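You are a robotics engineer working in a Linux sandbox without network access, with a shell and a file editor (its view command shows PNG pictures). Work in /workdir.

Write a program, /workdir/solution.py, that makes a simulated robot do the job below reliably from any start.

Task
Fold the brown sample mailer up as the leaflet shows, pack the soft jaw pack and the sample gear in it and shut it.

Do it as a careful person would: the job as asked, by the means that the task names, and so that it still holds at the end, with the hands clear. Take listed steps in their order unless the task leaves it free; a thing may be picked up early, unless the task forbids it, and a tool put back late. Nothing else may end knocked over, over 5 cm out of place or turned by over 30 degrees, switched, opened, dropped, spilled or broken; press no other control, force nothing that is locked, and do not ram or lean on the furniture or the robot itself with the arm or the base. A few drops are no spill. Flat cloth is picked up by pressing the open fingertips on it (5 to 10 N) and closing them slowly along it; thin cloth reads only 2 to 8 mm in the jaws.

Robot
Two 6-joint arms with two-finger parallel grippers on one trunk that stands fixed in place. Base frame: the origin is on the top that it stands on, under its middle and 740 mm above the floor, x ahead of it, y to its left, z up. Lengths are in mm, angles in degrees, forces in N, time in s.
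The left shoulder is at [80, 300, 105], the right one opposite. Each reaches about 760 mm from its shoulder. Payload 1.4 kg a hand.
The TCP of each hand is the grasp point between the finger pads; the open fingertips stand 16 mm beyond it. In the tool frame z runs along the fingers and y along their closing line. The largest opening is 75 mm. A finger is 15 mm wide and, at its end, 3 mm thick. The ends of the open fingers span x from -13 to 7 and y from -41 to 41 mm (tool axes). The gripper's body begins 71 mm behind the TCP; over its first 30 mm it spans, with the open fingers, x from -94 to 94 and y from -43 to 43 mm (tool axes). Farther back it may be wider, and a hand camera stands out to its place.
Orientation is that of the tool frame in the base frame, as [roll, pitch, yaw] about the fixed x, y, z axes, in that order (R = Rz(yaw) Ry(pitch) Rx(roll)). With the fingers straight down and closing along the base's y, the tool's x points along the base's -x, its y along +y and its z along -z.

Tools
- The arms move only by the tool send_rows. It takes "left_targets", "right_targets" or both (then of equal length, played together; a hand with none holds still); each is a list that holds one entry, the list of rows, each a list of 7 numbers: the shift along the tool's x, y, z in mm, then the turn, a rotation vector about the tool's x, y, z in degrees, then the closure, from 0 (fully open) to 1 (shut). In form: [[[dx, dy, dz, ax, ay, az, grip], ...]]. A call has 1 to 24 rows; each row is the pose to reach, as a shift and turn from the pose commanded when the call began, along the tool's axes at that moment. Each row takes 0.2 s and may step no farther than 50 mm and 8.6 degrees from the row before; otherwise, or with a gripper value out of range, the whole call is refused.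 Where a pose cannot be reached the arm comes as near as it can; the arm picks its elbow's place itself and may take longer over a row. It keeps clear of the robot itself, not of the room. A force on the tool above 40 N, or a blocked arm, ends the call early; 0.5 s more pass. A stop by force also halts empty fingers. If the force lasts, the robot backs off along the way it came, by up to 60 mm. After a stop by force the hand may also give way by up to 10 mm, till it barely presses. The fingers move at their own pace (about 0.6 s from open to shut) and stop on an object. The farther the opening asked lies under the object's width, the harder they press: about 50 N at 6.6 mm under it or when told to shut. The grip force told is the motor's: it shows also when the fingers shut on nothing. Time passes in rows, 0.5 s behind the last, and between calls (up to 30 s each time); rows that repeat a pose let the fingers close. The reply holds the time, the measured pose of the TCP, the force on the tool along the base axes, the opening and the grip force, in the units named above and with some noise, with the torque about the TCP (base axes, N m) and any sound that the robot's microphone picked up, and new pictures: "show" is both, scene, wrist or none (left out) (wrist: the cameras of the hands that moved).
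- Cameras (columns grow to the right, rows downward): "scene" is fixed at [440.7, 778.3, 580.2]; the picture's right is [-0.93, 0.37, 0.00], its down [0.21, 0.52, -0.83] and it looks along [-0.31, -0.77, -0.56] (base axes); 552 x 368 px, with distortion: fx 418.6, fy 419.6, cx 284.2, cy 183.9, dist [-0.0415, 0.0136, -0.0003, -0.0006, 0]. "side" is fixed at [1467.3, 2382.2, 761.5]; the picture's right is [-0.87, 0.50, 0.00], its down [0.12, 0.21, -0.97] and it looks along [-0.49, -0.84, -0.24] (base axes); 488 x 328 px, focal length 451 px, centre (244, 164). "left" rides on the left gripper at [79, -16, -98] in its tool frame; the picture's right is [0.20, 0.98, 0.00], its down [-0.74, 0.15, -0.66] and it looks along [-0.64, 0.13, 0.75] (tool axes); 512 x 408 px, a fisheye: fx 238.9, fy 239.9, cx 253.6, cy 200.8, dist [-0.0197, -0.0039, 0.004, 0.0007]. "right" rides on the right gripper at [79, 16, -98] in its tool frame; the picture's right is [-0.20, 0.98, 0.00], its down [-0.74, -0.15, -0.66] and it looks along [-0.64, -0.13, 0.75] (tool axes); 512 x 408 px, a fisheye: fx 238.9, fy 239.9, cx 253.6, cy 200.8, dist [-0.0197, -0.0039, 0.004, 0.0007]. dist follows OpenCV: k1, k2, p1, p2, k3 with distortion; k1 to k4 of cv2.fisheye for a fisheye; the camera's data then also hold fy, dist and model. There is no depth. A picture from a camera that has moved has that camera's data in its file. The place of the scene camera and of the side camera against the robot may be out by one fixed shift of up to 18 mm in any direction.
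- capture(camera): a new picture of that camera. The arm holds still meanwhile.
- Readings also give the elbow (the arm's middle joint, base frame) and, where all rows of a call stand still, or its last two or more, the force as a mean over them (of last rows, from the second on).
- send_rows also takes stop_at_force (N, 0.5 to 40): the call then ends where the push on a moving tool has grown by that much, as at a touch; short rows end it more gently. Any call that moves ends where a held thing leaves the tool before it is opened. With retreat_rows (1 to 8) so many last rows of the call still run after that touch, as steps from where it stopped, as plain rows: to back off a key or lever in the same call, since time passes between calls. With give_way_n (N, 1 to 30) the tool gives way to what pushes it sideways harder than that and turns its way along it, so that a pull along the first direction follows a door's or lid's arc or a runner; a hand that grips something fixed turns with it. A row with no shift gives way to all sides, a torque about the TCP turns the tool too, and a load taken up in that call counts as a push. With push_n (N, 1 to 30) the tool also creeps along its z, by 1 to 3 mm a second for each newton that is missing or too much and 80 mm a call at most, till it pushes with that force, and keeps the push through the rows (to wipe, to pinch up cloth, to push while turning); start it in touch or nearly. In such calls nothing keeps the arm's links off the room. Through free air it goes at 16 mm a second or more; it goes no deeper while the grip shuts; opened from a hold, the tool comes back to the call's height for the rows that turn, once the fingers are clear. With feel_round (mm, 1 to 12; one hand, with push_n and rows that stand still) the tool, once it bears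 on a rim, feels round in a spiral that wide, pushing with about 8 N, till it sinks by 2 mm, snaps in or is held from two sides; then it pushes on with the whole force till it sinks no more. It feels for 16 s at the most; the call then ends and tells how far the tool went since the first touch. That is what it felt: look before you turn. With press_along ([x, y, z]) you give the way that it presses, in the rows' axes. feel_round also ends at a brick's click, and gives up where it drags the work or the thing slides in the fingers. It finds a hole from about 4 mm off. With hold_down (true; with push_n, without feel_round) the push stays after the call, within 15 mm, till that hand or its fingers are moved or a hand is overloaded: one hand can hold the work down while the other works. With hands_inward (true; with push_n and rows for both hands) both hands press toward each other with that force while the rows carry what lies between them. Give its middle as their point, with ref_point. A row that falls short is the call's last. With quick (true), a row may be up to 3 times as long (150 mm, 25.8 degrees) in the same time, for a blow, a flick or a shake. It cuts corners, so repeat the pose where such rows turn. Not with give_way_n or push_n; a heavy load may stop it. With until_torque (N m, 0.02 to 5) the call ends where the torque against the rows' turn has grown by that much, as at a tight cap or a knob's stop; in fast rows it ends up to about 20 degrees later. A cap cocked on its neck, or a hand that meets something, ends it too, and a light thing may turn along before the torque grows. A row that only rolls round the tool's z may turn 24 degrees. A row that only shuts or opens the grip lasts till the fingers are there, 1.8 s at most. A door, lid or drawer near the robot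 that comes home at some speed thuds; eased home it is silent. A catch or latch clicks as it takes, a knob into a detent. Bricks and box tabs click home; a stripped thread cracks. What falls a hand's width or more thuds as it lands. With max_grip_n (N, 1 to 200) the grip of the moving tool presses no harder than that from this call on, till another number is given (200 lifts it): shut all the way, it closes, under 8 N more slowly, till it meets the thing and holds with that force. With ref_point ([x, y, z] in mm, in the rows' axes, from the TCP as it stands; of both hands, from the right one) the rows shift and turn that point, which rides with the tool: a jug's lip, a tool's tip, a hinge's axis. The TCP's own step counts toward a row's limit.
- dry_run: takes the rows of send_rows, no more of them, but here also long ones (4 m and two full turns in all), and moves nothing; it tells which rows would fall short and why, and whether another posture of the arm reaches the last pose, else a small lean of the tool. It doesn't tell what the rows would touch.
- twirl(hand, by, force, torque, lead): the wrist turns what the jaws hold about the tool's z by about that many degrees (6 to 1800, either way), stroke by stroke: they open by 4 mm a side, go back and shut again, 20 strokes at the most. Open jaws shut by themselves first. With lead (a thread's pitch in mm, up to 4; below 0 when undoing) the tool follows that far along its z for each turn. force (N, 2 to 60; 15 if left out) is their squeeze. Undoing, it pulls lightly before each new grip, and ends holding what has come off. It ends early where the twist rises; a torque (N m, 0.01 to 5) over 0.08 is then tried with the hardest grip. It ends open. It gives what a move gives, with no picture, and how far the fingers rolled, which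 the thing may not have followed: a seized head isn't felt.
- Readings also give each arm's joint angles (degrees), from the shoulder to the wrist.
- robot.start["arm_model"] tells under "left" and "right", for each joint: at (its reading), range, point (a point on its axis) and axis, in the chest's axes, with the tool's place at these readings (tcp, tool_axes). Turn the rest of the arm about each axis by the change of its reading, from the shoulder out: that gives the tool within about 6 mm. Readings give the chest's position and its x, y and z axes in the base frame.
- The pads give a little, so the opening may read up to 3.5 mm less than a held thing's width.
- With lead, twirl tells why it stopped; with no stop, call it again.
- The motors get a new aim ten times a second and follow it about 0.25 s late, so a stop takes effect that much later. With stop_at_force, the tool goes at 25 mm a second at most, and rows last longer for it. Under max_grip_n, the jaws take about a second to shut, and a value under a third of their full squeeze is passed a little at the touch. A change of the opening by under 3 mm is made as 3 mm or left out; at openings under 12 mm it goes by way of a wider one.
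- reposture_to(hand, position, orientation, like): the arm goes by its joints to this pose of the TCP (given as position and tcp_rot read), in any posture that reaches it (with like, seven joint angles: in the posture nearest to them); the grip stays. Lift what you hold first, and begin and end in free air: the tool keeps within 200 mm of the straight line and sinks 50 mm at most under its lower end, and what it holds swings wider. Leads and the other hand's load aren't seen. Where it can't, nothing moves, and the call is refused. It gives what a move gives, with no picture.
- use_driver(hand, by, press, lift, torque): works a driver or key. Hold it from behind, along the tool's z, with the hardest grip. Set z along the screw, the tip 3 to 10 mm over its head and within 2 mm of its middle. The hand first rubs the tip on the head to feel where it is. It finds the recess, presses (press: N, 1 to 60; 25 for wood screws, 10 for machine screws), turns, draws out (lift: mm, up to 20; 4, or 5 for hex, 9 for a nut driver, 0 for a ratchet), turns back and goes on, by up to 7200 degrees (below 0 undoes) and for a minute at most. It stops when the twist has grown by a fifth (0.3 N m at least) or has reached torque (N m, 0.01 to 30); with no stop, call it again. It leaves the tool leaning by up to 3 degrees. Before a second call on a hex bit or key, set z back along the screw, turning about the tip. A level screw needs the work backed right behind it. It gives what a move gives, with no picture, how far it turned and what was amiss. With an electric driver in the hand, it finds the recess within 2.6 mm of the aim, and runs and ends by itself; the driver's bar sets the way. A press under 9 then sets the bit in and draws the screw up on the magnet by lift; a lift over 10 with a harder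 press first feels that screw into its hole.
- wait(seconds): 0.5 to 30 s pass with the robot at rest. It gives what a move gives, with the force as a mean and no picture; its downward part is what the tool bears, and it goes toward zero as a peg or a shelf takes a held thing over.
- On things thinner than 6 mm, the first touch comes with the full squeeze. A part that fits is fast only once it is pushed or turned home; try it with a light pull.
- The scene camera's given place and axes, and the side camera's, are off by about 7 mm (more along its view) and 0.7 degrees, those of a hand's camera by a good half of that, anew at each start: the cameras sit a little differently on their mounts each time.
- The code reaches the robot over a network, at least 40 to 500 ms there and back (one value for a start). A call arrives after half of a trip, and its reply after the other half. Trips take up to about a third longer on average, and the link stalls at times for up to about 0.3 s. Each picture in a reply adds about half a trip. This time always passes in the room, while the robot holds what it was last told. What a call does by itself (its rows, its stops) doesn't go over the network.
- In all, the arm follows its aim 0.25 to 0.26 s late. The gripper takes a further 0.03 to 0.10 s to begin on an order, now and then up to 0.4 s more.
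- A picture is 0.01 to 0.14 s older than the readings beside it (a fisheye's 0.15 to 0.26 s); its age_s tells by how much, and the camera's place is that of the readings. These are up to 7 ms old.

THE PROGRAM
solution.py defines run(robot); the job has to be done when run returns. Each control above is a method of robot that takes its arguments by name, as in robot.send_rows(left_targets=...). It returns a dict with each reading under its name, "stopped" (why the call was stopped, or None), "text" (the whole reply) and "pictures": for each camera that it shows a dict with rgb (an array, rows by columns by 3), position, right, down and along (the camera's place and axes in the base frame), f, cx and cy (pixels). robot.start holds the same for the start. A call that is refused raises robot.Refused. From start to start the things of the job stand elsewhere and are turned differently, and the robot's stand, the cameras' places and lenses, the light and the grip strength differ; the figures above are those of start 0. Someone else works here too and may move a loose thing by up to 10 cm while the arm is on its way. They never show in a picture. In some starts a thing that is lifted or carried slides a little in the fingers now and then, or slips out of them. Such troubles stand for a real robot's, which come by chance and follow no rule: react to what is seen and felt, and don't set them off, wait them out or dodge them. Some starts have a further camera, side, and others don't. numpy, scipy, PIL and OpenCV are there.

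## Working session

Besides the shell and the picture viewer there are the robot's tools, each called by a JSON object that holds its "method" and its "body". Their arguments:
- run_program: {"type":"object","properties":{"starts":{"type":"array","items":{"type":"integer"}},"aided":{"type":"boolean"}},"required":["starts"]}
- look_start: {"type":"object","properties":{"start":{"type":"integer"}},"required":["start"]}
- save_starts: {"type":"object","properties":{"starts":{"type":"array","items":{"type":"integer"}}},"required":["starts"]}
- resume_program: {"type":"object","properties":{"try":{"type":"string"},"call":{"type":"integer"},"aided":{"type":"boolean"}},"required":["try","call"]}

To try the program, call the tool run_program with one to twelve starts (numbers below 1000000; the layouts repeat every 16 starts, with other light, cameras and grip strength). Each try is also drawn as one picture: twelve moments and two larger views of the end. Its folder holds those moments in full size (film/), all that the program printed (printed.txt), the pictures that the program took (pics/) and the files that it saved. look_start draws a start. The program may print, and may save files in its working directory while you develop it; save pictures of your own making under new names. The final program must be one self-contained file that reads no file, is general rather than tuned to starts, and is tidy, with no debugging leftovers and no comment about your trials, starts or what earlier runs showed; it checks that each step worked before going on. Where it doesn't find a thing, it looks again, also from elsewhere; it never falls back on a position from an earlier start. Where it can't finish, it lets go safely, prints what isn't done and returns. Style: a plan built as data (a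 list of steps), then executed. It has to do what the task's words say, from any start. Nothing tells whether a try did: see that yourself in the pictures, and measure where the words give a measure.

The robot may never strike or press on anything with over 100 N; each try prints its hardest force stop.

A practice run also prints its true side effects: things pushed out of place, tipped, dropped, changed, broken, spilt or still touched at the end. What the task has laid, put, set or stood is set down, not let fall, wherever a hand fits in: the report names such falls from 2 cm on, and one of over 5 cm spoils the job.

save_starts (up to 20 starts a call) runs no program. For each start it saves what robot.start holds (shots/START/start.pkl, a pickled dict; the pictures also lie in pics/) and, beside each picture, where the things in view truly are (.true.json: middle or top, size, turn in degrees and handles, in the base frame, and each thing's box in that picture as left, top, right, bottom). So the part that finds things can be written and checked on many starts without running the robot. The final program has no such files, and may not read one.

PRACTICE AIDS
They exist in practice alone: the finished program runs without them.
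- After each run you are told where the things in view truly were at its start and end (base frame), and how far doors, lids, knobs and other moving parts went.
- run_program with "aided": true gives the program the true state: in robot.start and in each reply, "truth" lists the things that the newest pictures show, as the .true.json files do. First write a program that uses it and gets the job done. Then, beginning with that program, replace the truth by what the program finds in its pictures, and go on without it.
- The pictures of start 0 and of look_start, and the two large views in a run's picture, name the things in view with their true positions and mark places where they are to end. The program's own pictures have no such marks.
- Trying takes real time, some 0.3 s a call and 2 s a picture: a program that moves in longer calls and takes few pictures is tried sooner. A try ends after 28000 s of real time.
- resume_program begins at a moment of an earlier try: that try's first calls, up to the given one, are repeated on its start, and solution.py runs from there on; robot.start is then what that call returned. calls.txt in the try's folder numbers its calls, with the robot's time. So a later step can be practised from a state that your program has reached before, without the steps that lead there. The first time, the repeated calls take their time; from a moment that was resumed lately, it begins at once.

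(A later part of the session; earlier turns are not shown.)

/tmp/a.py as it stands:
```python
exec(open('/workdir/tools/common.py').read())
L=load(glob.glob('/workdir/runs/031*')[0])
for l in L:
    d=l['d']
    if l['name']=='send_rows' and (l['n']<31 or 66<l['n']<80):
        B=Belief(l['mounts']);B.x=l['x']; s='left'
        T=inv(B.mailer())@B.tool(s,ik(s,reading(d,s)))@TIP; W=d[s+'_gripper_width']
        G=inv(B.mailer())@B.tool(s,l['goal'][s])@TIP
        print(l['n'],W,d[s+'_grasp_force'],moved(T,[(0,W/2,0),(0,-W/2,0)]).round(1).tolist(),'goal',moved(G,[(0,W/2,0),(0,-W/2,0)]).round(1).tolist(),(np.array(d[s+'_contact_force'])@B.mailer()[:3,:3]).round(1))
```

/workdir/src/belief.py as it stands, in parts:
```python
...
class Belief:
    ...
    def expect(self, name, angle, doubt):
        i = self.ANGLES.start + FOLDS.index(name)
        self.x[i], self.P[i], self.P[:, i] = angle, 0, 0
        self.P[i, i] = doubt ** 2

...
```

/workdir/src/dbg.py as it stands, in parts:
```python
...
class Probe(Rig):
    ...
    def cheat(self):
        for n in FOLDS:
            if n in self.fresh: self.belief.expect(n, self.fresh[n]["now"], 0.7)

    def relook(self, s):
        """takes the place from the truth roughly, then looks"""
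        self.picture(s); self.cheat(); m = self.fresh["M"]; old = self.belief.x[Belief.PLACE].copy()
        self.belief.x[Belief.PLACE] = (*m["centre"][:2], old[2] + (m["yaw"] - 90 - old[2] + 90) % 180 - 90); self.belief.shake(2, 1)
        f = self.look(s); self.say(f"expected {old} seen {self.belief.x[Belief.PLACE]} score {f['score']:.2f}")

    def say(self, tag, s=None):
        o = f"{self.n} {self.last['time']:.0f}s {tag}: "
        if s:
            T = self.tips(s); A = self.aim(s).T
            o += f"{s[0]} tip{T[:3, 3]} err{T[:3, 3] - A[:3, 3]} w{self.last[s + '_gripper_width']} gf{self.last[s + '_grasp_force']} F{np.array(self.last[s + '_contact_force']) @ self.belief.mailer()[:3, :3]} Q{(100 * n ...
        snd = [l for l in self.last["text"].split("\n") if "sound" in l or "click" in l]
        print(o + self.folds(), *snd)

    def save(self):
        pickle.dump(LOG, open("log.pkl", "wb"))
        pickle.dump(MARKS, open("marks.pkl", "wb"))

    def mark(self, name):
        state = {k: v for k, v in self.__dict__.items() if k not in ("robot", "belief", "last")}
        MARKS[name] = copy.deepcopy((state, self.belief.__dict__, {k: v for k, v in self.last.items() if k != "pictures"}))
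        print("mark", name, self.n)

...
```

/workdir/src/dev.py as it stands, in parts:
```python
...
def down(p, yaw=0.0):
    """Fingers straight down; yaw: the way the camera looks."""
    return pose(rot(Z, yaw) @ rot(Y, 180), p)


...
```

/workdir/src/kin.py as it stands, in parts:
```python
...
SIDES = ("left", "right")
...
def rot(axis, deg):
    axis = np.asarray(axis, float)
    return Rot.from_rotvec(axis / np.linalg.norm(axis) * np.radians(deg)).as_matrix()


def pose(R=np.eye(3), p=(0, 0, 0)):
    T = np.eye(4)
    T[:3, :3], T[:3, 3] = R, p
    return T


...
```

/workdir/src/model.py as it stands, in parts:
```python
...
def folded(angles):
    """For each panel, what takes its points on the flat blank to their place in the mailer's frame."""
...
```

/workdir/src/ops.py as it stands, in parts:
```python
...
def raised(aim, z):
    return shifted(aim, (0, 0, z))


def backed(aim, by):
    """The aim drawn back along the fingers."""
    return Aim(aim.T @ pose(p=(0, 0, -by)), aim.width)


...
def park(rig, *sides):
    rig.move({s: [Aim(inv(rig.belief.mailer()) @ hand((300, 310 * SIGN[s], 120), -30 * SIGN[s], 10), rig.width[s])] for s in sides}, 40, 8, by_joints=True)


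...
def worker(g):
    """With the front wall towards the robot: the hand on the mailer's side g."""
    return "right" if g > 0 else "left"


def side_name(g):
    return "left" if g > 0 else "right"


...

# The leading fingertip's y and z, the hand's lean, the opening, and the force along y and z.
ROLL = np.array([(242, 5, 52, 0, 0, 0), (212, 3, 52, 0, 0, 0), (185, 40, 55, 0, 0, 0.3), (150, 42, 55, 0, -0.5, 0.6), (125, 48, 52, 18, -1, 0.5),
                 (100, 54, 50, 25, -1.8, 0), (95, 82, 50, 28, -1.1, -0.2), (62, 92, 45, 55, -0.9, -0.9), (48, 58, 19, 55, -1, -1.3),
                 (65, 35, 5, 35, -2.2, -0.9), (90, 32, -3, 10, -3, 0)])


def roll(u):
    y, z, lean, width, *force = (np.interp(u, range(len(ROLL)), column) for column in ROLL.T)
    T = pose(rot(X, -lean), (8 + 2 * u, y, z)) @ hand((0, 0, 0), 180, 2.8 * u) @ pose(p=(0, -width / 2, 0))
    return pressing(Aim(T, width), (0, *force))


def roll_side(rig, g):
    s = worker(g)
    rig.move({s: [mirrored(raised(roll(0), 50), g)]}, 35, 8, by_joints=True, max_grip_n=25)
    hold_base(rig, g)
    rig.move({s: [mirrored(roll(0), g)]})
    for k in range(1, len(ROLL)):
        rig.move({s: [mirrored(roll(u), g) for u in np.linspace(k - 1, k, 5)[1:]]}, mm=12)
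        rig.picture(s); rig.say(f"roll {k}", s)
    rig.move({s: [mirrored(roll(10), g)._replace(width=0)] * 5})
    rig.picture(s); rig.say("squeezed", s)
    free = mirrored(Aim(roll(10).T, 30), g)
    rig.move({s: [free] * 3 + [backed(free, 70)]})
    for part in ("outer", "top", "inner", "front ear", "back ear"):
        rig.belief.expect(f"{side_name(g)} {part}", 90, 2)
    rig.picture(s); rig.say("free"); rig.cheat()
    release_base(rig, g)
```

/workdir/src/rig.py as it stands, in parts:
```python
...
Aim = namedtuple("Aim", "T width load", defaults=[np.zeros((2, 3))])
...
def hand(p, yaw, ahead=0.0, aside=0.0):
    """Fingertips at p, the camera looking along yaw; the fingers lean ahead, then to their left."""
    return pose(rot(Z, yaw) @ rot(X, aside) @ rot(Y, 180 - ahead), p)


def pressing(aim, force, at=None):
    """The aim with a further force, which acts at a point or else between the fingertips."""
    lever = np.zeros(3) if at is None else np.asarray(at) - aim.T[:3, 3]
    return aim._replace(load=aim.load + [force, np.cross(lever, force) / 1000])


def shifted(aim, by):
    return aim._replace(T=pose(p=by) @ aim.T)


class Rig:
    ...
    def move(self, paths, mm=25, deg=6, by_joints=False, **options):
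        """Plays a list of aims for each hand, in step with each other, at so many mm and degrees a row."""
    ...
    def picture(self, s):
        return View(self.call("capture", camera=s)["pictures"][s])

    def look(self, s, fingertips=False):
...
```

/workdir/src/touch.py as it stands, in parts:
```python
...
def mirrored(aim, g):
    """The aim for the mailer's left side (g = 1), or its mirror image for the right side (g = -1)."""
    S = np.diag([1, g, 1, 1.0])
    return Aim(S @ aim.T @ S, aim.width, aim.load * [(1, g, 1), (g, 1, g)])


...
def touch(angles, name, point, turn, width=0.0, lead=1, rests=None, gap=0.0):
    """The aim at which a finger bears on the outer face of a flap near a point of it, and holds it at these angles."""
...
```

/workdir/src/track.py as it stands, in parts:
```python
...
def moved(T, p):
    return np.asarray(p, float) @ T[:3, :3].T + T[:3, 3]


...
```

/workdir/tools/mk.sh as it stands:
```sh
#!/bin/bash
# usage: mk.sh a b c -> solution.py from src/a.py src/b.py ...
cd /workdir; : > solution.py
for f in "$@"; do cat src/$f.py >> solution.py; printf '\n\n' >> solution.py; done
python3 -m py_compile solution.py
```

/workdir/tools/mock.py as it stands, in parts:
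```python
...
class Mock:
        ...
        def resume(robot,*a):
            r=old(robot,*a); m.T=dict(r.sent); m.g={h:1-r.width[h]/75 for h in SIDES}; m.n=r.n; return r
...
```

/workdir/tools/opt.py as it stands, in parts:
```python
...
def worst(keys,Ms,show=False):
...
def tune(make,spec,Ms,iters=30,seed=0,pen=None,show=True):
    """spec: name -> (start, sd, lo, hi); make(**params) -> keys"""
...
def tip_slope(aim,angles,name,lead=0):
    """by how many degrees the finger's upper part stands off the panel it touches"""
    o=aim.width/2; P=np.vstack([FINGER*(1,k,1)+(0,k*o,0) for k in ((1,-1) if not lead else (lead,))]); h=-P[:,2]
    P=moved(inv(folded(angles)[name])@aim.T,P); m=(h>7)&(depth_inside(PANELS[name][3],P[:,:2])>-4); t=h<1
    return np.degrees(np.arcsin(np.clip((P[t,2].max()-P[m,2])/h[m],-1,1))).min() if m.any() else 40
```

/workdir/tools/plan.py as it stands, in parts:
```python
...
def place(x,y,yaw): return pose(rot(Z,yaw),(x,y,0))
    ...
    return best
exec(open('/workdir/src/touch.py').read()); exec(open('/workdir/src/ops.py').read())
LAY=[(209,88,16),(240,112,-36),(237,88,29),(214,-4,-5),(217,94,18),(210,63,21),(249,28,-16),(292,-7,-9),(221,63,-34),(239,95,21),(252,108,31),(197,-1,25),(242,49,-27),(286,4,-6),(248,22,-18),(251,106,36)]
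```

View /workdir/pics/m.png

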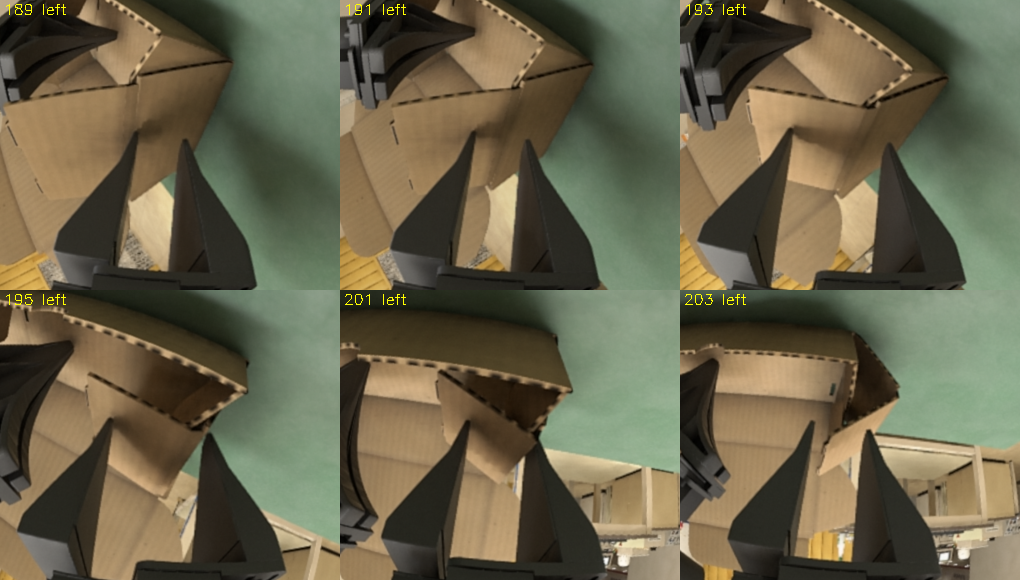

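```bash
cd /workdir; cat > /tmp/o6.py <<'EOF'
exec(open('/workdir/tools/opt.py').read())
Ms=[place(285,0,180)]
E={f'{s} {w} ear':85 for s in SIDES for w in('front','back')}
sk=tuple(E)+('left outer','left top','left inner')
for lid,tuck in((4,13),(0,5)):
  A=dict(E,front=90,back=91,lid=lid,tuck=tuck)
  for ah in (0,15,25,35):
    for asd in (0,10):
      V=Aim(hand((0,-98,50),90,ah,asd),25)
      print(lid,ah,asd,end=''); worst([({'left':V},A,sk)],Ms,True)
A=dict(E,front=90,back=91,lid=4,tuck=13,**{'left outer':90,'left top':55,'left inner':60})
for u in (7,8,9,10): worst([({'right':roll(u),'left':Aim(hand((0,-98,50),90,25,8),25)},A,sk)],Ms,True)
EOF
python3 /tmp/o6.py
```

```text
4 0 0    l:motor/card=-22 l:fing/lid=17 l:q4=36 l:self=124 [  0. -98.  50.]
4 0 10    l:motor/card=-16 l:fing/right wing=32 l:q4=48 l:floor=116 [  0. -98.  50.]
4 15 0    l:motor/card=-10 l:fing/lid=15 l:q4=52 l:floor=121 [  0. -98.  50.]
4 15 10    l:motor/card=2 l:fing/right wing=30 l:q3=59 l:floor=112 [  0. -98.  50.]
4 25 0    l:plate/card=-0 l:fing/lid=15 l:q3=61 l:floor=109 [  0. -98.  50.]
4 25 10    l:motor/card=12 l:fing/right wing=30 l:q3=49 l:floor=103 [  0. -98.  50.]
4 35 0    l:plate/card=-4 l:fing/tuck=13 l:q3=51 l:floor=85 [  0. -98.  50.]
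4 35 10    l:plate/card=16 l:fing/right wing=30 l:q3=39 l:floor=79 [  0. -98.  50.]
0 0 0    l:motor/card=-28 l:fing/right wing=22 l:q4=36 l:self=124 [  0. -98.  50.]
0 0 10    l:motor/card=-5 l:fing/lid=38 l:q4=48 l:floor=116 [  0. -98.  50.]
0 15 0    l:motor/card=-12 l:fing/right wing=21 l:q4=52 l:floor=121 [  0. -98.  50.]
0 15 10    l:motor/card=7 l:fing/right wing=37 l:q3=59 l:floor=112 [  0. -98.  50.]
0 25 0    l:motor/card=4 l:fing/lid=21 l:q3=61 l:floor=109 [  0. -98.  50.]
0 25 10    l:motor/card=14 l:fing/right wing=35 l:q3=49 l:floor=103 [  0. -98.  50.]
0 35 0    l:plate/card=6 l:fing/right wing=21 l:q3=51 l:floor=85 [  0. -98.  50.]
0 35 10    l:plate/card=20 l:fing/right wing=35 l:q3=39 l:floor=79 [  0. -98.  50.]
    r:fing/left wing=8 l:motor/card=10 r:plate/card=12 r:q3=20 [22. 81. 73.] [  0. -98.  50.]
    l:motor/card=10 r:plate/card=11 r:fing/lid=14 l:fing/right wing=28 [24. 74. 49.] [  0. -98.  50.]
    l:motor/card=10 r:motor/card=10 r:fing/front=14 l:fing/right wing=28 [26. 82. 33.] [  0. -98.  50.]
    r:fing/front=7 l:motor/card=10 r:motor/card=20 l:fing/right wing=28 [28. 95. 32.] [  0. -98.  50.]
```

```bash
cd /workdir; python3 - <<'EOF'
p='/workdir/src/ops.py'; s=open(p).read()
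a=s.index('ROLL = '); b=s.index('def roll(u)')
s=s[:a]+'''ROLL = np.array([(242, 5, 52, 0, 0, 0), (212, 3, 52, 0, 0, 0), (185, 40, 55, 0, 0, 0.3), (150, 42, 55, 0, -0.3, 0.3), (128, 46, 52, 18, -0.5, 0),
                 (104, 52, 50, 25, -1, 0), (98, 84, 50, 28, -0.6, -0.2), (61, 91, 45, 60, -0.3, -0.9), (50, 55, 17, 55, -0.2, -1.5),
                 (74, 33, 0, 28, -0.6, -1.5), (90, 32, -3, 10, -1, -1)])


'''+s[b:]
s+='''

def ear_press(angles, g, wall, d=43):
    """One fingertip on the top edge of each of the two ears on side g, with both end walls at that angle."""
    a, b = (moved(folded({**angles, w: wall})[f"{side_name(g)} {w} ear"], (sx * (57 + 57.1 - 0.568 * (d - 27.7)), g * (95 + d), 1.5)) for w, sx in (("front", 1), ("back", -1)))
    return mirrored(Aim(hand((a + b) / 2 * (1, g, 1), -90, 22, -4), a[0] - b[0] - 2.5), g)


def right_walls(rig, g):
    s, angles = worker(g), rig.belief.angles()
    start = (angles["front"] + angles["back"]) / 2
    rig.move({s: [shifted(ear_press(angles, g, start), (0, 25 * g, 50))]}, 35, 8, by_joints=True)
    rig.move({s: [raised(ear_press(angles, g, start), 8)]})
    rig.picture(s); rig.say("over", s)
    rig.move({s: [pressing(ear_press(angles, g, w), (0, 0, (start - w) / 6)) for w in np.linspace(start, 92, 8)]})
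    rig.move({s: [pressing(ear_press(angles, g, 92), (0, 0, -10))] * 3})
    rig.picture(s); rig.say("pressed", s)
    rig.move({s: [ear_press(angles, g, 85), shifted(ear_press(angles, g, 85), (0, 15 * g, 50))]})
    rig.picture(s); rig.say("free"); rig.cheat()
'''
s=s.replace('''    rig.move({s: [mirrored(roll(10), g)._replace(width=0)] * 5})
    rig.picture(s); rig.say("squeezed", s)
''','''    for force in (25, 50):
        rig.move({s: [mirrored(roll(10), g)._replace(width=0)] * 8}, max_grip_n=force)
        rig.picture(s); rig.say("squeezed", s)
''').replace('rig.picture(s); rig.say(f"roll {k}", s)','if k > 4: rig.picture(s); rig.say(f"roll {k}", s)')
open(p,'w').write(s)
EOF
cat > src/e16.py <<'EOF'
def run(robot):
    r = Probe.resume(robot, "037", "ears")
    try:
        park(r, "right")
        right_walls(r, -1)
        r.mark("righted")
        roll_side(r, -1)
        r.mark("rolled")
    finally:
        r.save()
EOF
tools/mk.sh kin cam model track belief rig touch dbg ops e16; OMP_NUM_THREADS=1 python3 tools/mock.py 4
```

```text
mock done 212 calls 44 scall 201 run>roll_side:979  {'hh': 6}
call 203 run>roll_side:979  {'hh': 8}
```

{"method": "resume_program", "body": {"try": "037_start4", "call": 173, "aided": true}}

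```text
start 4: the program ran to its end; ended at 466 s after 39 calls; force stops 0; side effects: sample box left inner is still touched; picture: runs/038_start4/film.png
truly, at the start (base frame, mm): brown sample mailer middle [217.0, 94.0, 2.0], turned 108.0 degrees; soft jaw pack middle [228.0, 372.0, 10.0], turned 27.0 degrees; brown sample mailer inside top [213.0, 93.0, 3.0], turned 108.0 degrees; sample gear middle [283.0, -300.0, 9.0], turned 20.0 degrees; thumb nut middle [315.0, -388.0, 7.0], turned 90.0 degrees; brown sample mailer right front ear middle [260.0, 235.0, 2.0], turned to -0.0 degrees (shut 90.0, open 0.0); thumb nut middle [250.0, -388.0, 7.0], turned 90.0 degrees; brown sample mailer front wall middle [299.0, 122.0, 2.0], turned to 0.0 degrees (shut 90.0, open 0.0); saddle clamp middle [255.0, -468.0, 8.0], turned 97.0 degrees; brown sample mailer right outer wall middle [176.0, 216.0, 2.0], turned to 0.0 degrees (shut 90.0, open 0.0); brown sample mailer right wall top middle [166.0, 248.0, 2.0], turned to -0.0 degrees (shut 90.0, open 0.0); ribbed hand grip middle [165.0, -379.0, 24.0], turned 90.0 degrees; brown sample mailer left inner wall middle [279.0, -92.0, 2.0], turned to 0.0 degrees (shut 90.0, open 0.0); brown sample mailer right inner wall middle [155.0, 280.0, 2.0], turned to 0.0 degrees (shut 90.0, open 0.0); knob holder middle [165.0, -378.0, 4.0], turned 90.0 degrees; brown sample mailer left wall top middle [269.0, -60.0, 2.0], turned to 0.0 degrees (shut 90.0, open 0.0)
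truly, at the end (base frame, mm): brown sample mailer middle [267.0, 8.0, 2.0], turned -85.0 degrees; soft jaw pack middle [228.0, 372.0, 10.0], turned 27.0 degrees; brown sample mailer inside top [271.0, 8.0, 3.0], turned -85.0 degrees; sample gear middle [283.0, -300.0, 9.0], turned 20.0 degrees; brown sample mailer left inner wall middle [258.0, 107.0, 78.0], turned to 68.1 degrees (shut 90.0, open 0.0); brown sample mailer left front ear middle [215.0, 100.0, 38.0], turned to 85.8 degrees (shut 90.0, open 0.0); brown sample mailer left wall top middle [256.0, 133.0, 60.0], turned to 17.1 degrees (shut 90.0, open 0.0); brown sample mailer right front ear middle [231.0, -94.0, 38.0], turned to 82.9 degrees (shut 90.0, open 0.0); brown sample mailer left outer wall middle [257.0, 119.0, 29.0], turned to 64.0 degrees (shut 90.0, open 0.0); brown sample mailer right back ear middle [321.0, -87.0, 38.0], turned to 80.5 degrees (shut 90.0, open 0.0); brown sample mailer left back ear middle [305.0, 110.0, 38.0], turned to 80.3 degrees (shut 90.0, open 0.0); brown sample mailer right lid wing middle [377.0, -93.0, 109.0], turned to 0.4 degrees (shut 90.0, open 0.0); brown sample mailer front wall middle [200.0, 2.0, 30.0], turned to 69.2 degrees (shut 90.0, open 0.0); brown sample mailer right outer wall middle [277.0, -121.0, 2.0], turned to 0.2 degrees (shut 90.0, open 0.0); brown sample mailer right wall top middle [280.0, -155.0, 2.0], turned to -1.2 degrees (shut 90.0, open 0.0); brown sample mailer lid middle [368.0, 16.0, 108.0], turned to 4.4 degrees (shut 90.0, open 0.0)
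truly, parts that move: brown sample mailer right front ear turns from 90 (shut) to 0 (open) degrees: -0 at the start, -0.1 to 142.1 on the way, 82.9 at the end; brown sample mailer front wall turns from 90 (shut) to 0 (open) degrees: 0 at the start, 0 to 79.3 on the way, 69.2 at the end; brown sample mailer right outer wall turns from 90 (shut) to 0 (open) degrees: 0 at the start, -0.2 to 0.2 on the way, 0.2 at the end; brown sample mailer right wall top turns from 90 (shut) to 0 (open) degrees: -0 at the start, -1.3 to 1.5 on the way, -1.2 at the end; brown sample mailer left inner wall turns from 90 (shut) to 0 (open) degrees: 0 at the start, 0 to 112.4 on the way, 68.1 at the end; brown sample mailer right inner wall turns from 90 (shut) to 0 (open) degrees: 0 at the start, 0 to 31.1 on the way, 10.9 at the end; brown sample mailer left wall top turns from 90 (shut) to 0 (open) degrees: 0 at the start, -1.4 to 52.1 on the way, 17.1 at the end; brown sample mailer back wall turns from 90 (shut) to 0 (open) degrees: 69.1 at the start, 63.6 to 71 on the way, 64.9 at the end
177 400s over: l tip[   0.9 -100.4   68.3] err[ 1.2 -0.2 -2.2] w69.8 gf0.0 F[-0.3 -0.1  0.8] Q[-1  1 -1] M[281.0, 7.0, 2.0] -181.0 t0 front=67 back=68 lid=4 li=11 rt=-1 ri=11 rfe=86 rbe=80 rw=-1
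180 406s pressed: l tip[  16.9 -116.4   25.4] err[ 17.1 -16.2 -23. ] w22.1 gf0.0 F[ 0.8 -0.2 -0.1] Q[ 1 -2  1] M[267.0, 8.0, 2.0] -175.0 t0 front=79 back=68 lid=4 li=11 rt=-1 ri=11 rfe=85 rbe=57 rw=-1
182 408s free: M[265.0, 6.0, 2.0] -175.0 t0 front=76 back=64 lid=4 tuck=13 rt=-1 ri=11 rfe=84 rbe=64 rw=-1
mark righted 182
194 433s roll 5: l tip[  15.7 -113.2   41.1] err[-2.3 -1.2 -1.4] w23.6 gf0.1 F[-1.1 -2.6 -1.1] Q[ 1  2 -1] M[267.0, 7.0, 2.0] -175.0 t0 front=76 back=64 lt=-1 lfe=83 lbe=80 ro=87 ri=15 rfe=89 rbe=88 rw=-1
196 435s roll 6: l tip[  19.9 -106.5   74.6] err[-0.1  0.5  1.3] w26.6 gf0.1 F[-0.2 -1.2 -1.2] Q[ 2  4 -1] M[267.0, 7.0, 2.0] -175.0 t0 front=76 back=64 lt=-1 lfe=83 lbe=80 ro=90 rt=2 ri=15 rfe=90 rbe=90 rw=-1
198 438s roll 7: l tip[ 19.1 -84.5  70.7] err[-2.9 -2.3  0.9] w59.5 gf0.1 F[ 0.9 -4.4  0.5] Q[ 7  1 -4] M[267.0, 7.0, 2.0] -175.0 t0 front=74 back=64 lt=-1 lfe=83 lbe=80 ro=97 rt=14 ri=31 rfe=122 rbe=106 rw=-1
200 441s roll 8: l tip[ 18.5 -73.   51.6] err[-5.5  3.3  4.6] w56.5 gf0.0 F[ 0.4 -2.4  2.4] Q[ 8 -3  0] M[267.0, 7.0, 2.0] -175.0 t0 front=71 back=64 lt=-1 lfe=83 lbe=80 ro=99 rt=52 ri=41 rfe=121 rbe=114 rw=-1
202 444s roll 9: l tip[ 18.8 -71.2  52.4] err[-7.2 16.8 19.4] w42.0 gf18.8 F[ 2.6 -4.7 10.9] Q[45  0 -9] M[267.0, 7.0, 2.0] -175.0 t0 front=69 back=64 lt=-1 lfe=83 lbe=80 ro=100 rt=24 ri=80 rfe=125 rbe=111 rw=-1
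204 446s roll 10: l tip[ 18.7 -72.6  53.4] err[-9.3 22.3 21.1] w39.9 gf23.5 F[ 3.3 -4.6 16. ] Q[ 54  -6 -12] M[267.0, 7.0, 2.0] -175.0 t0 front=70 back=64 lt=-1 lfe=83 lbe=80 ro=99 rt=18 ri=88 rfe=123 rbe=110 rw=-1
206 455s squeezed: l tip[ 18.2 -75.2  53.3] err[-9.8 19.8 21. ] w37.6 gf25.5 F[ 3.  -3.2 13.2] Q[39 -1  3] M[267.0, 7.0, 2.0] -175.0 t0 front=71 back=64 lt=-1 lfe=83 lbe=80 ro=98 rt=14 ri=95 rfe=119 rbe=107 rw=-1
208 458s squeezed: l tip[ 19.  -78.   53.7] err[-9.  17.  21.4] w32.7 gf54.8 F[ 2.6 -6.7 14.1] Q[103  -8 -12] M[267.0, 7.0, 2.0] -175.0 t0 front=70 back=64 lt=-1 lfe=83 lbe=80 ro=96 ri=112 rfe=109 rbe=103 rw=-1
210 461s free: M[267.0, 7.0, 2.0] -175.0 t0 front=69 back=65 lid=4 lt=-1 lfe=83 lbe=80 ro=64 rt=17 ri=68 rfe=86 rbe=80
mark rolled 212
```

```bash
cd /workdir; cat > /tmp/o7.py <<'EOF'
exec(open('/workdir/tools/opt.py').read())
Ms=[place(285,0,180)]
E={f'{s} {w} ear':85 for s in SIDES for w in('front','back')}
sk=tuple(E)+('left outer','left top','left inner','front')
def H(hy,hah): return Aim(hand((57,hy,36),90,hah,0),3)
def make(hy,hah,x0,x1,ah0,ah1):
    K=[]
    for u,(y,z,lean,w,o,t,i) in zip((4,6,7,8,9,10),[(112,96,55,58,55,28,34),(85,95,52,60,66,32,38),(62,88,45,60,85,30,35),(50,55,17,55,88,50,58),(74,33,0,28,89,70,80),(90,32,-3,10,90,90,90)]):
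        A=dict(E,front=90,back=78 if u<9 else 86,lid=4,tuck=13,**{'left outer':o,'left top':t,'left inner':i})
        T=pose(rot(X,-lean),(x0+(x1-x0)*u/10,y,z))@hand((0,0,0),180,ah0+(ah1-ah0)*u/10)@pose(p=(0,-w/2,0))
        K.append(({'right':Aim(T,w),'left':H(hy,hah)},A,sk))
    return K
def make2(yaw,ah,asd,h,y):
    K=[]
    for a in (60,68,92):
        A=dict(E,front=90,back=max(a,66),lid=4,tuck=13); p=touch(A,'back',(-57-h,y),(yaw,ah,asd),gap=12*(a<66)); S.append(tip_slope(p,A,'back'))
        K.append(({'right':p,'left':H(-45,25)},A,('back','front')))
    return K
S=[]
if sys.argv[1]=='1':
  for seed in(0,1): tune(make,dict(hy=(-45,10,-60,-20),hah=(25,8,0,38),x0=(8,8,-10,30),x1=(20,8,0,30),ah0=(0,8,-10,30),ah1=(20,8,0,30)),Ms,25,seed,show=seed==0)
else:
  for yaw,ah,asd in((153,-9,48),(292,40,-40),(180,-20,45)): tune(make2,dict(yaw=(yaw,15,90,350),ah=(ah,10,-45,45),asd=(asd,10,-62,62),h=(42,4,35,50),y=(82,4,70,86)),Ms,30); print(np.round(S[-3:]))
EOF
export OMP_NUM_THREADS=1; (python3 /tmp/o7.py 1 > /tmp/a.txt &  python3 /tmp/o7.py 2 > /tmp/b.txt; wait); cat /tmp/a.txt /tmp/b.txt
```

```text
23 {'hy': -57, 'hah': 38, 'x0': -10, 'x1': 30, 'ah0': -10, 'ah1': 28}
    l:plate/card=33 r:fing/left wing=34 l:q3=35 r:plate/card=35 [  6. 129.  72.] [ 57. -57.  36.]
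    r:q3=23 r:plate/card=29 r:fing/left wing=31 l:plate/card=33 [ 14. 103.  71.] [ 57. -57.  36.]
    r:q3=23 r:plate/card=30 l:plate/card=33 l:q3=35 [18. 83. 67.] [ 57. -57.  36.]
    l:plate/card=33 l:q3=35 r:plate/card=38 r:q3=44 [22. 76. 47.] [ 57. -57.  36.]
    r:motor/card=23 l:motor/card=23 hh=31 l:q3=35 [26. 88. 33.] [ 57. -57.  36.]
    l:motor/card=23 l:q3=35 r:plate/card=35 hh=38 [30. 95. 32.] [ 57. -57.  36.]
22 {'hy': -60, 'hah': 37, 'x0': -10, 'x1': 23, 'ah0': -10, 'ah1': 30}
5 {'yaw': 177, 'ah': -28, 'asd': 47, 'h': 38, 'y': 73}
    r:q4=7 r:floor=9 r:fing/lid=19 r:plate/card=19 [-90.  73.  28.] [ 57. -45.  36.]
    r:fing/lid=5 r:plate/card=10 r:q4=10 r:floor=14 [-78.  73.  34.] [ 57. -45.  36.]
    l:motor/card=7 r:cam/card=10 r:fing/left back ear=12 r:q4=15 [-62.  73.  40.] [ 57. -45.  36.]
[ 5.  7. 26.]
-2 {'yaw': 307, 'ah': 43, 'asd': -62, 'h': 36, 'y': 86}
    r:floor=0 r:q6=2 r:plate/card=6 r:fing/left back ear=8 [-104.   86.   20.] [ 57. -45.  36.]
    r:fing/left back ear=-1 r:q6=3 r:floor=7 r:plate/card=7 [-92.  86.  26.] [ 57. -45.  36.]
    r:plate/card=-2 r:fing/left back ear=-1 r:q6=5 l:motor/card=7 [-74.  86.  38.] [ 57. -45.  36.]
[-90. -90. -67.]
5 {'yaw': 167, 'ah': -34, 'asd': 40, 'h': 39, 'y': 77}
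    r:floor=6 r:q4=9 r:cam/card=13 r:fing/lid=21 [-90.  77.  29.] [ 57. -45.  36.]
    r:fing/lid=5 r:floor=12 r:q4=12 r:cam/card=14 [-78.  77.  35.] [ 57. -45.  36.]
    l:motor/card=7 r:fing/left back ear=10 r:cam/card=10 r:q4=16 [-62.  77.  41.] [ 57. -45.  36.]
[ 6.  8. 24.]
```

```bash
cd /workdir; python3 - <<'EOF'
s=open('/tmp/o7.py').read()
s=s[:s.index('def make2')]+'''
def make2(yaw,ah,asd,y):
    K=[]; S.clear()
    for a in (60,68,93):
        A=dict(E,front=90,back=max(a,66),lid=4+max(a-68,0)/3,tuck=13,**{'left wing':max(a-68,0)/3}); p=touch(A,'left wing',(-150,y),(yaw,ah,asd),gap=15*(a<66)); S.append(tip_slope(p,A,'left wing'))
        K.append(({'right':p,'left':H(-55,35)},A,('left wing','front')))
    return K
S=[]
for yaw,ah,asd in eval(sys.argv[1]): tune(make2,dict(yaw=(yaw,15,90,350),ah=(ah,10,-45,45),asd=(asd,10,-62,62),y=(110,4,102,115)),Ms,30,pen=lambda **p:max(0,5-min(S))); print(np.round(S[-3:]))
'''
open('/tmp/o8.py','w').write(s)
EOF
export OMP_NUM_THREADS=1; (python3 /tmp/o8.py "[(153,-9,48),(180,-20,45)]" > /tmp/a.txt &  python3 /tmp/o8.py "[(292,40,-40)]" > /tmp/b.txt; wait); cat /tmp/a.txt /tmp/b.txt
```

```text
-1 {'yaw': 146, 'ah': -44, 'asd': 57, 'y': 109}
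    r:q4=10 l:fing/right front ear=20 r:fing/lid=30 r:floor=33 [-113.  109.   80.] [ 57. -55.  36.]
    r:q4=14 l:fing/right front ear=20 r:plate/card=28 r:fing/lid=29 [-96. 109.  86.] [ 57. -55.  36.]
    l:motor/card=-1 r:q5=20 l:fing/right front ear=20 r:fing/lid=29 [-49. 110.  94.] [ 57. -55.  36.]
[ 5.  6. 20.]
-1 {'yaw': 146, 'ah': -44, 'asd': 56, 'y': 104}
    r:q4=12 l:fing/right front ear=20 r:fing/lid=24 r:plate/card=31 [-113.  104.   80.] [ 57. -55.  36.]
    r:q4=16 l:fing/right front ear=20 r:fing/lid=22 r:plate/card=23 [-96. 104.  86.] [ 57. -55.  36.]
    l:motor/card=-1 l:fing/right front ear=20 r:q5=20 r:fing/lid=22 [-50. 105.  94.] [ 57. -55.  36.]
[ 5.  5. 20.]
-1 {'yaw': 295, 'ah': 45, 'asd': -61, 'y': 115}
    r:plate/card=12 r:q6=16 l:fing/right front ear=20 l:plate/card=34 [-172.  115.   59.] [ 57. -55.  36.]
    r:q6=17 r:plate/card=18 l:fing/right front ear=20 l:plate/card=34 [-154.  115.   68.] [ 57. -55.  36.]
    l:motor/card=-1 r:q3=13 l:fing/right front ear=20 r:plate/card=32 [-75. 120. 101.] [ 57. -55.  36.]
[-90. -90. -63.]
```

```bash
cd /workdir; python3 - <<'EOF'
p='/workdir/src/ops.py'; s=open(p).read()
a=s.index('# The leading fingertip')
s=s[:a]+'''# The leading fingertip's y and z, the hand's lean, the opening, and the force along y and z.
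ROLL = np.array([(242, 5, 52, 0, 0, 0), (210, 3, 52, 0, 0, 0), (190, 50, 55, 0, 0, 0.3), (150, 86, 55, 45, -0.2, 0), (112, 96, 55, 58, -0.4, -0.2),
                 (85, 95, 52, 60, -0.5, -0.4), (62, 86, 43, 60, -0.4, -0.9), (50, 55, 17, 56, -0.2, -1.5), (74, 33, 0, 28, -0.6, -1.5), (90, 32, -3, 10, -1, -1)])


def roll(u):
    y, z, lean, width, *force = (np.interp(u, range(len(ROLL)), column) for column in ROLL.T)
    T = pose(rot(X, -lean), (np.interp(u, [2, 9], [0, 26]), y, z)) @ hand((0, 0, 0), 180, np.interp(u, [2, 9], [-3, 28])) @ pose(p=(0, -width / 2, 0))
    return pressing(Aim(T, width), (0, *force))


def hold_front(rig, g):
    """The hand that isn't on side g takes the front wall, sets it upright and presses it down."""
    s, rest = worker(-g), rig.belief.angles()["front"]

    def grasp(wall, width=0):
        return mirrored(Aim(pose(rot(Y, 90 - wall), (57, -55, 1.5)) @ hand((0, 0, 34), 90, 35), width), g)

    rig.move({s: [backed(grasp(rest, 30), 60)]}, 35, 8, by_joints=True)
    rig.look(s)
    rig.move({s: [grasp(rest, 30)]}, max_grip_n=30)
    rig.move({s: [grasp(rest)] * 4 + [grasp(91), pressing(grasp(91), (0, 0, -10))]})
    rig.picture(s); rig.say("front held", s)


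def release(rig, s):
    aim = Aim(rig.aim(s).T, rig.width[s])
    free = aim._replace(width=30)
    rig.move({s: [aim, free, free, free, backed(free, 65)]})


def roll_side(rig, g):
    s, last = worker(g), len(ROLL) - 1
    rig.move({s: [mirrored(raised(roll(0), 50), g)]}, 35, 8, by_joints=True, max_grip_n=25)
    hold_front(rig, g)
    rig.move({s: [mirrored(roll(0), g)]})
    for k in range(1, len(ROLL)):
        rig.move({s: [mirrored(roll(u), g) for u in np.linspace(k - 1, k, 5)[1:]]}, mm=12)
        if k > 2: rig.picture(s); rig.say(f"roll {k}", s)
    for force in (25, 50):
        rig.move({s: [mirrored(roll(last), g)._replace(width=0)] * 8}, max_grip_n=force)
        rig.picture(s); rig.say("squeezed", s)
    release(rig, s)
    for part in ("outer", "top", "inner", "front ear", "back ear"):
        rig.belief.expect(f"{side_name(g)} {part}", 90, 2)
    release(rig, worker(-g))
    rig.picture(s); rig.say("free"); rig.cheat()


def right_back(rig, g):
    """Takes the back ear between the fingers and sets the back wall upright by it."""
    s, angles, ear = worker(g), rig.belief.angles(), f"{side_name(g)} back ear"

    def grasp(wall, width=0):
        p = moved(folded({**angles, "back": wall})[ear], (-87, 133 * g, 1.5))
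        return mirrored(Aim(hand(p * (1, g, 1), 270 - angles[ear], 38), width), g)

    rest = angles["back"]
    rig.move({s: [raised(grasp(rest, 30), 60)]}, 35, 8, by_joints=True)
    rig.move({s: [grasp(rest, 30)]}, max_grip_n=12)
    rig.move({s: [grasp(rest)] * 4 + [grasp(90), pressing(grasp(92), (0, 0, -3))]}, mm=6)
    rig.picture(s); rig.say("upright", s)
    rig.move({s: [grasp(80)] + [grasp(80, 30)] * 3 + [raised(grasp(80, 30), 60)]})
    rig.belief.expect("back", 76, 3)
    rig.picture(s); rig.say("free"); rig.cheat()
'''
open(p,'w').write(s)
EOF
cat > src/e16.py <<'EOF'
def run(robot):
    r = Probe.resume(robot, "037", "ears")
    try:
        park(r, "right")
        right_back(r, -1); r.relook("left")
        r.mark("righted")
        roll_side(r, -1)
        r.mark("rolled")
    finally:
        r.save()
EOF
tools/mk.sh kin cam model track belief rig touch dbg ops e16; OMP_NUM_THREADS=1 python3 tools/mock.py 4
```

```text
mock done 212 calls 45 scall 183 run>roll_side:994 T {'l:fing/right wing': 0, 'l:plate/card': 3}
```

```bash
cd /workdir; sed -i 's/\* 3 + \[raised(grasp(80, 30), 60)\]})/* 3 + [raised(grasp(80, 30), 45), shifted(grasp(80, 30), (35, 50 * g, 60))]})/' src/ops.py; tools/mk.sh kin cam model track belief rig touch dbg ops e16; OMP_NUM_THREADS=1 python3 tools/mock.py 4
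```

```text
mock done 212 calls 45 s
```

{"method": "resume_program", "body": {"try": "037_start4", "call": 173, "aided": true}}

```text
start 4: the program ran to its end; ended at 465 s after 39 calls; force stops 0; side effects: none; picture: runs/039_start4/film.png
truly, at the start (base frame, mm): brown sample mailer middle [217.0, 94.0, 2.0], turned 108.0 degrees; soft jaw pack middle [228.0, 372.0, 10.0], turned 27.0 degrees; brown sample mailer inside top [213.0, 93.0, 3.0], turned 108.0 degrees; sample gear middle [283.0, -300.0, 9.0], turned 20.0 degrees; thumb nut middle [315.0, -388.0, 7.0], turned 90.0 degrees; brown sample mailer right front ear middle [260.0, 235.0, 2.0], turned to -0.0 degrees (shut 90.0, open 0.0); thumb nut middle [250.0, -388.0, 7.0], turned 90.0 degrees; brown sample mailer front wall middle [299.0, 122.0, 2.0], turned to 0.0 degrees (shut 90.0, open 0.0); saddle clamp middle [255.0, -468.0, 8.0], turned 97.0 degrees; brown sample mailer right outer wall middle [176.0, 216.0, 2.0], turned to 0.0 degrees (shut 90.0, open 0.0); brown sample mailer right wall top middle [166.0, 248.0, 2.0], turned to -0.0 degrees (shut 90.0, open 0.0); ribbed hand grip middle [165.0, -379.0, 24.0], turned 90.0 degrees; brown sample mailer left inner wall middle [279.0, -92.0, 2.0], turned to 0.0 degrees (shut 90.0, open 0.0); brown sample mailer right inner wall middle [155.0, 280.0, 2.0], turned to 0.0 degrees (shut 90.0, open 0.0); knob holder middle [165.0, -378.0, 4.0], turned 90.0 degrees; brown sample mailer left wall top middle [269.0, -60.0, 2.0], turned to 0.0 degrees (shut 90.0, open 0.0)
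truly, at the end (base frame, mm): brown sample mailer middle [269.0, 9.0, 2.0], turned -95.0 degrees; soft jaw pack middle [228.0, 372.0, 10.0], turned 27.0 degrees; brown sample mailer inside top [273.0, 8.0, 3.0], turned -95.0 degrees; sample gear middle [283.0, -300.0, 9.0], turned 20.0 degrees; brown sample mailer right front ear middle [223.0, -86.0, 35.0], turned to 82.9 degrees (shut 90.0, open 0.0); brown sample mailer left inner wall middle [280.0, 122.0, 73.0], turned to 66.7 degrees (shut 90.0, open 0.0); brown sample mailer left front ear middle [241.0, 108.0, 35.0], turned to 85.8 degrees (shut 90.0, open 0.0); brown sample mailer left wall top middle [282.0, 146.0, 52.0], turned to 27.0 degrees (shut 90.0, open 0.0); brown sample mailer left outer wall middle [280.0, 126.0, 25.0], turned to 51.0 degrees (shut 90.0, open 0.0); brown sample mailer right back ear middle [303.0, -94.0, 37.0], turned to 80.5 degrees (shut 90.0, open 0.0); brown sample mailer right outer wall middle [258.0, -120.0, 2.0], turned to 0.3 degrees (shut 90.0, open 0.0); brown sample mailer front wall middle [207.0, 14.0, 31.0], turned to 78.8 degrees (shut 90.0, open 0.0); brown sample mailer left back ear middle [321.0, 104.0, 37.0], turned to 80.3 degrees (shut 90.0, open 0.0); brown sample mailer right wall top middle [255.0, -154.0, 2.0], turned to -1.2 degrees (shut 90.0, open 0.0); brown sample mailer right lid wing middle [351.0, -108.0, 113.0], turned to 0.4 degrees (shut 90.0, open 0.0); brown sample mailer right inner wall middle [252.0, -186.0, 7.0], turned to 11.0 degrees (shut 90.0, open 0.0)
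truly, parts that move: brown sample mailer right front ear turns from 90 (shut) to 0 (open) degrees: -0 at the start, -0 to 83 on the way, 82.9 at the end; brown sample mailer front wall turns from 90 (shut) to 0 (open) degrees: 0 at the start, 0 to 91.5 on the way, 78.8 at the end; brown sample mailer right outer wall turns from 90 (shut) to 0 (open) degrees: 0 at the start, 0 to 0.5 on the way, 0.3 at the end; brown sample mailer right wall top turns from 90 (shut) to 0 (open) degrees: -0 at the start, -1.2 to -0 on the way, -1.2 at the end; brown sample mailer left inner wall turns from 90 (shut) to 0 (open) degrees: 0 at the start, 0 to 114.2 on the way, 66.7 at the end; brown sample mailer right inner wall turns from 90 (shut) to 0 (open) degrees: 0 at the start, 0 to 11 on the way, 11 at the end; brown sample mailer left wall top turns from 90 (shut) to 0 (open) degrees: 0 at the start, -1.3 to 53.3 on the way, 27 at the end; brown sample mailer left front ear turns from 90 (shut) to 0 (open) degrees: 85.8 at the start, 85.7 to 90.1 on the way, 85.8 at the end
 free: M[271.0, 9.0, 2.0] -186.0 t0 front=67 lid=4 li=11 rt=-1 ri=11 rfe=86 rbe=80 rw=-1
182 410s expected [282.7   4.2 179.2] seen [275.5   7.5 174.4] score 0.53: M[271.0, 9.0, 2.0] -186.0 t0 front=67 lid=4 li=11 rt=-1 ri=11 rfe=86 rbe=80 rw=-1
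mark righted 182
188 426s front held: r tip[55.7 60.6 29.6] err[-0.7  5.6 -5.9] w2.4 gf29.2 F[ 0.2 -1.1  7.9] Q[-3  4 -3] M[270.0, 8.0, 2.0] -186.0 t0 front=91 back=70 lt=-1 li=11 lfe=83 lbe=80 rt=-1 ri=11 rfe=86 rbe=80
193 434s roll 3: l tip[   2.8 -164.2   65.6] err[-0.9 -1.3 -1.9] w45.0 gf0.1 F[-2.7 -1.6 -0.5] Q[ 1  4 -2] M[271.0, 7.0, 2.0] -186.0 t0 front=91 back=70 lt=-1 lfe=83 lbe=80 ro=45 rt=9 ri=26 rfe=87 rbe=80 rw=-1
195 437s roll 4: l tip[   7.6 -128.2   72.2] err[ 0.2  0.4 -0.1] w57.8 gf0.0 F[-0.4 -2.4  0. ] Q[ 6  4 -1] M[271.0, 7.0, 2.0] -186.0 t0 front=91 back=70 lt=-1 lfe=83 lbe=80 ro=72 rt=7 ri=23 rfe=89 rbe=82 rw=-1
197 440s roll 5: l tip[  10.8 -103.3   70.7] err[-0.3  0.2 -0.7] w60.8 gf0.0 F[-1.1 -1.8  0.7] Q[ 7 -1  2] M[271.0, 7.0, 2.0] -186.0 t0 front=91 back=70 lt=-1 lfe=83 lbe=80 ro=90 rt=6 ri=22 rfe=90 rbe=90 rw=-1
199 442s roll 6: l tip[ 12.4 -86.3  66. ] err[-2.5 -2.4  0.5] w60.8 gf0.0 F[-0.4 -1.7  1.3] Q[ 9 -7 -3] M[271.0, 7.0, 2.0] -186.0 t0 front=91 back=70 lt=-1 lfe=83 lbe=80 ro=90 rt=28 ri=33 rfe=90 rbe=93 rw=-1
201 446s roll 7: l tip[ 13.5 -73.8  50.1] err[-5.   3.   3.3] w57.8 gf0.1 F[-1.8 -1.   3.3] Q[11  2 -3] M[271.0, 7.0, 2.0] -186.0 t0 front=91 back=70 lt=-1 lfe=83 lbe=80 ro=90 rt=53 ri=50 rfe=90 rbe=98 rw=-1
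203 448s roll 8: l tip[ 13.7 -78.5  43. ] err[-8.6  9.5 10. ] w36.8 gf9.7 F[-0.2 -0.2  6.6] Q[13 -3  1] M[271.0, 7.0, 2.0] -186.0 t0 front=91 back=70 lt=-1 lfe=83 lbe=80 ro=90 rt=34 ri=100 rfe=90 rbe=93 rw=-1
205 451s roll 9: l tip[ 13.9 -82.   43.6] err[-12.1  13.   11.4] w30.8 gf21.9 F[-1.  -2.3  5.6] Q[ 54 -11 -17] M[271.0, 7.0, 2.0] -186.0 t0 front=91 back=70 lt=-1 lfe=83 lbe=80 ro=90 rt=27 ri=110 rfe=90 rbe=90 rw=-1
207 454s squeezed: l tip[ 13.9 -82.1  43.7] err[-12.1  12.9  11.4] w30.4 gf21.8 F[-1.2 -1.9  5.8] Q[ 48  -5 -16] M[271.0, 7.0, 2.0] -186.0 t0 front=91 back=70 lt=-1 lfe=83 lbe=80 ro=90 rt=27 ri=110 rfe=90 rbe=90 rw=-1
209 458s squeezed: l tip[ 14.5 -84.1  43.6] err[-11.5  10.9  11.3] w25.6 gf48.0 F[-0.4 -4.9  6.6] Q[ 87  -3 -22] M[270.0, 7.0, 2.0] -186.0 t0 front=91 back=71 lt=-1 lfe=83 lbe=80 ro=90 rt=28 ri=114 rfe=90 rbe=90 rw=-1
212 464s free: M[269.0, 9.0, 2.0] -185.0 t0 front=79 lt=-1 li=11 lfe=83 lbe=80 ro=51 rt=27 ri=67 rfe=86 rbe=80
mark rolled 212
```

```bash
cd /workdir; head -2 runs/039_start4/printed.txt; python3 tools/show.py 39 3 1 crop=90,40,430,330 178 180 209
```

```text
178 407s upright: l tip[-26.  -97.7  37.6] err[-7.4  3.7  7.4] w2.4 gf24.3 F[-1.4 -0.3  5.8] Q[ 6 16  0] M[271.0, 9.0, 2.0] -186.0 t0 front=67 back=71 lid=4 rt=-1 ri=11 rfe=86 rbe=86 rw=-1
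180 410s free: M[271.0, 9.0, 2.0] -186.0 t0 front=67 lid=4 li=11 rt=-1 ri=11 rfe=86 rbe=80 rw=-1
```

View /workdir/pics/m.png

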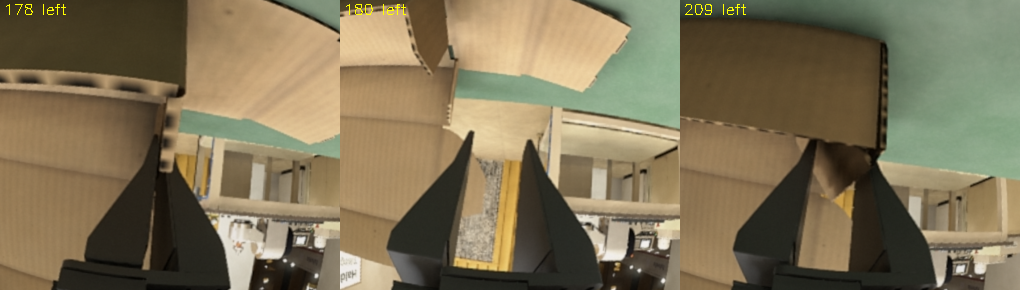

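```bash
cd /workdir; python3 - <<'EOF'
p='/workdir/src/ops.py'; s=open(p).read()
s=s.replace('''        p = moved(folded({**angles, "back": wall})[ear], (-87, 133 * g, 1.5))
        return mirrored(Aim(hand(p * (1, g, 1), 270 - angles[ear], 38), width), g)
''','''        turn = np.radians(angles[ear])
        T = pose(rot(Y, wall - 90), (-57, 95, 1.5)) @ hand((38 * np.sin(turn), 38 * np.cos(turn), 30), 270 - angles[ear], 38)
        return mirrored(Aim(T, width), g)
''')
s=s.replace("rig.move({s: [grasp(rest)] * 4 + [grasp(90), pressing(grasp(92), (0, 0, -3))]}, mm=6)","rig.move({s: [grasp(rest)] * 4 + [grasp(80), grasp(90), pressing(grasp(92), (0, 0, -3))]}, mm=6)")
open(p,'w').write(s)
EOF
tools/mk.sh kin cam model track belief rig touch dbg ops e16; OMP_NUM_THREADS=1 python3 tools/mock.py 4
```

```text
mock done 212 calls 45 scall 176 run>right_back:1021  {'l:plate/card': -1}
call 177 run>right_back:1022  {'l:plate/card': -1}
```

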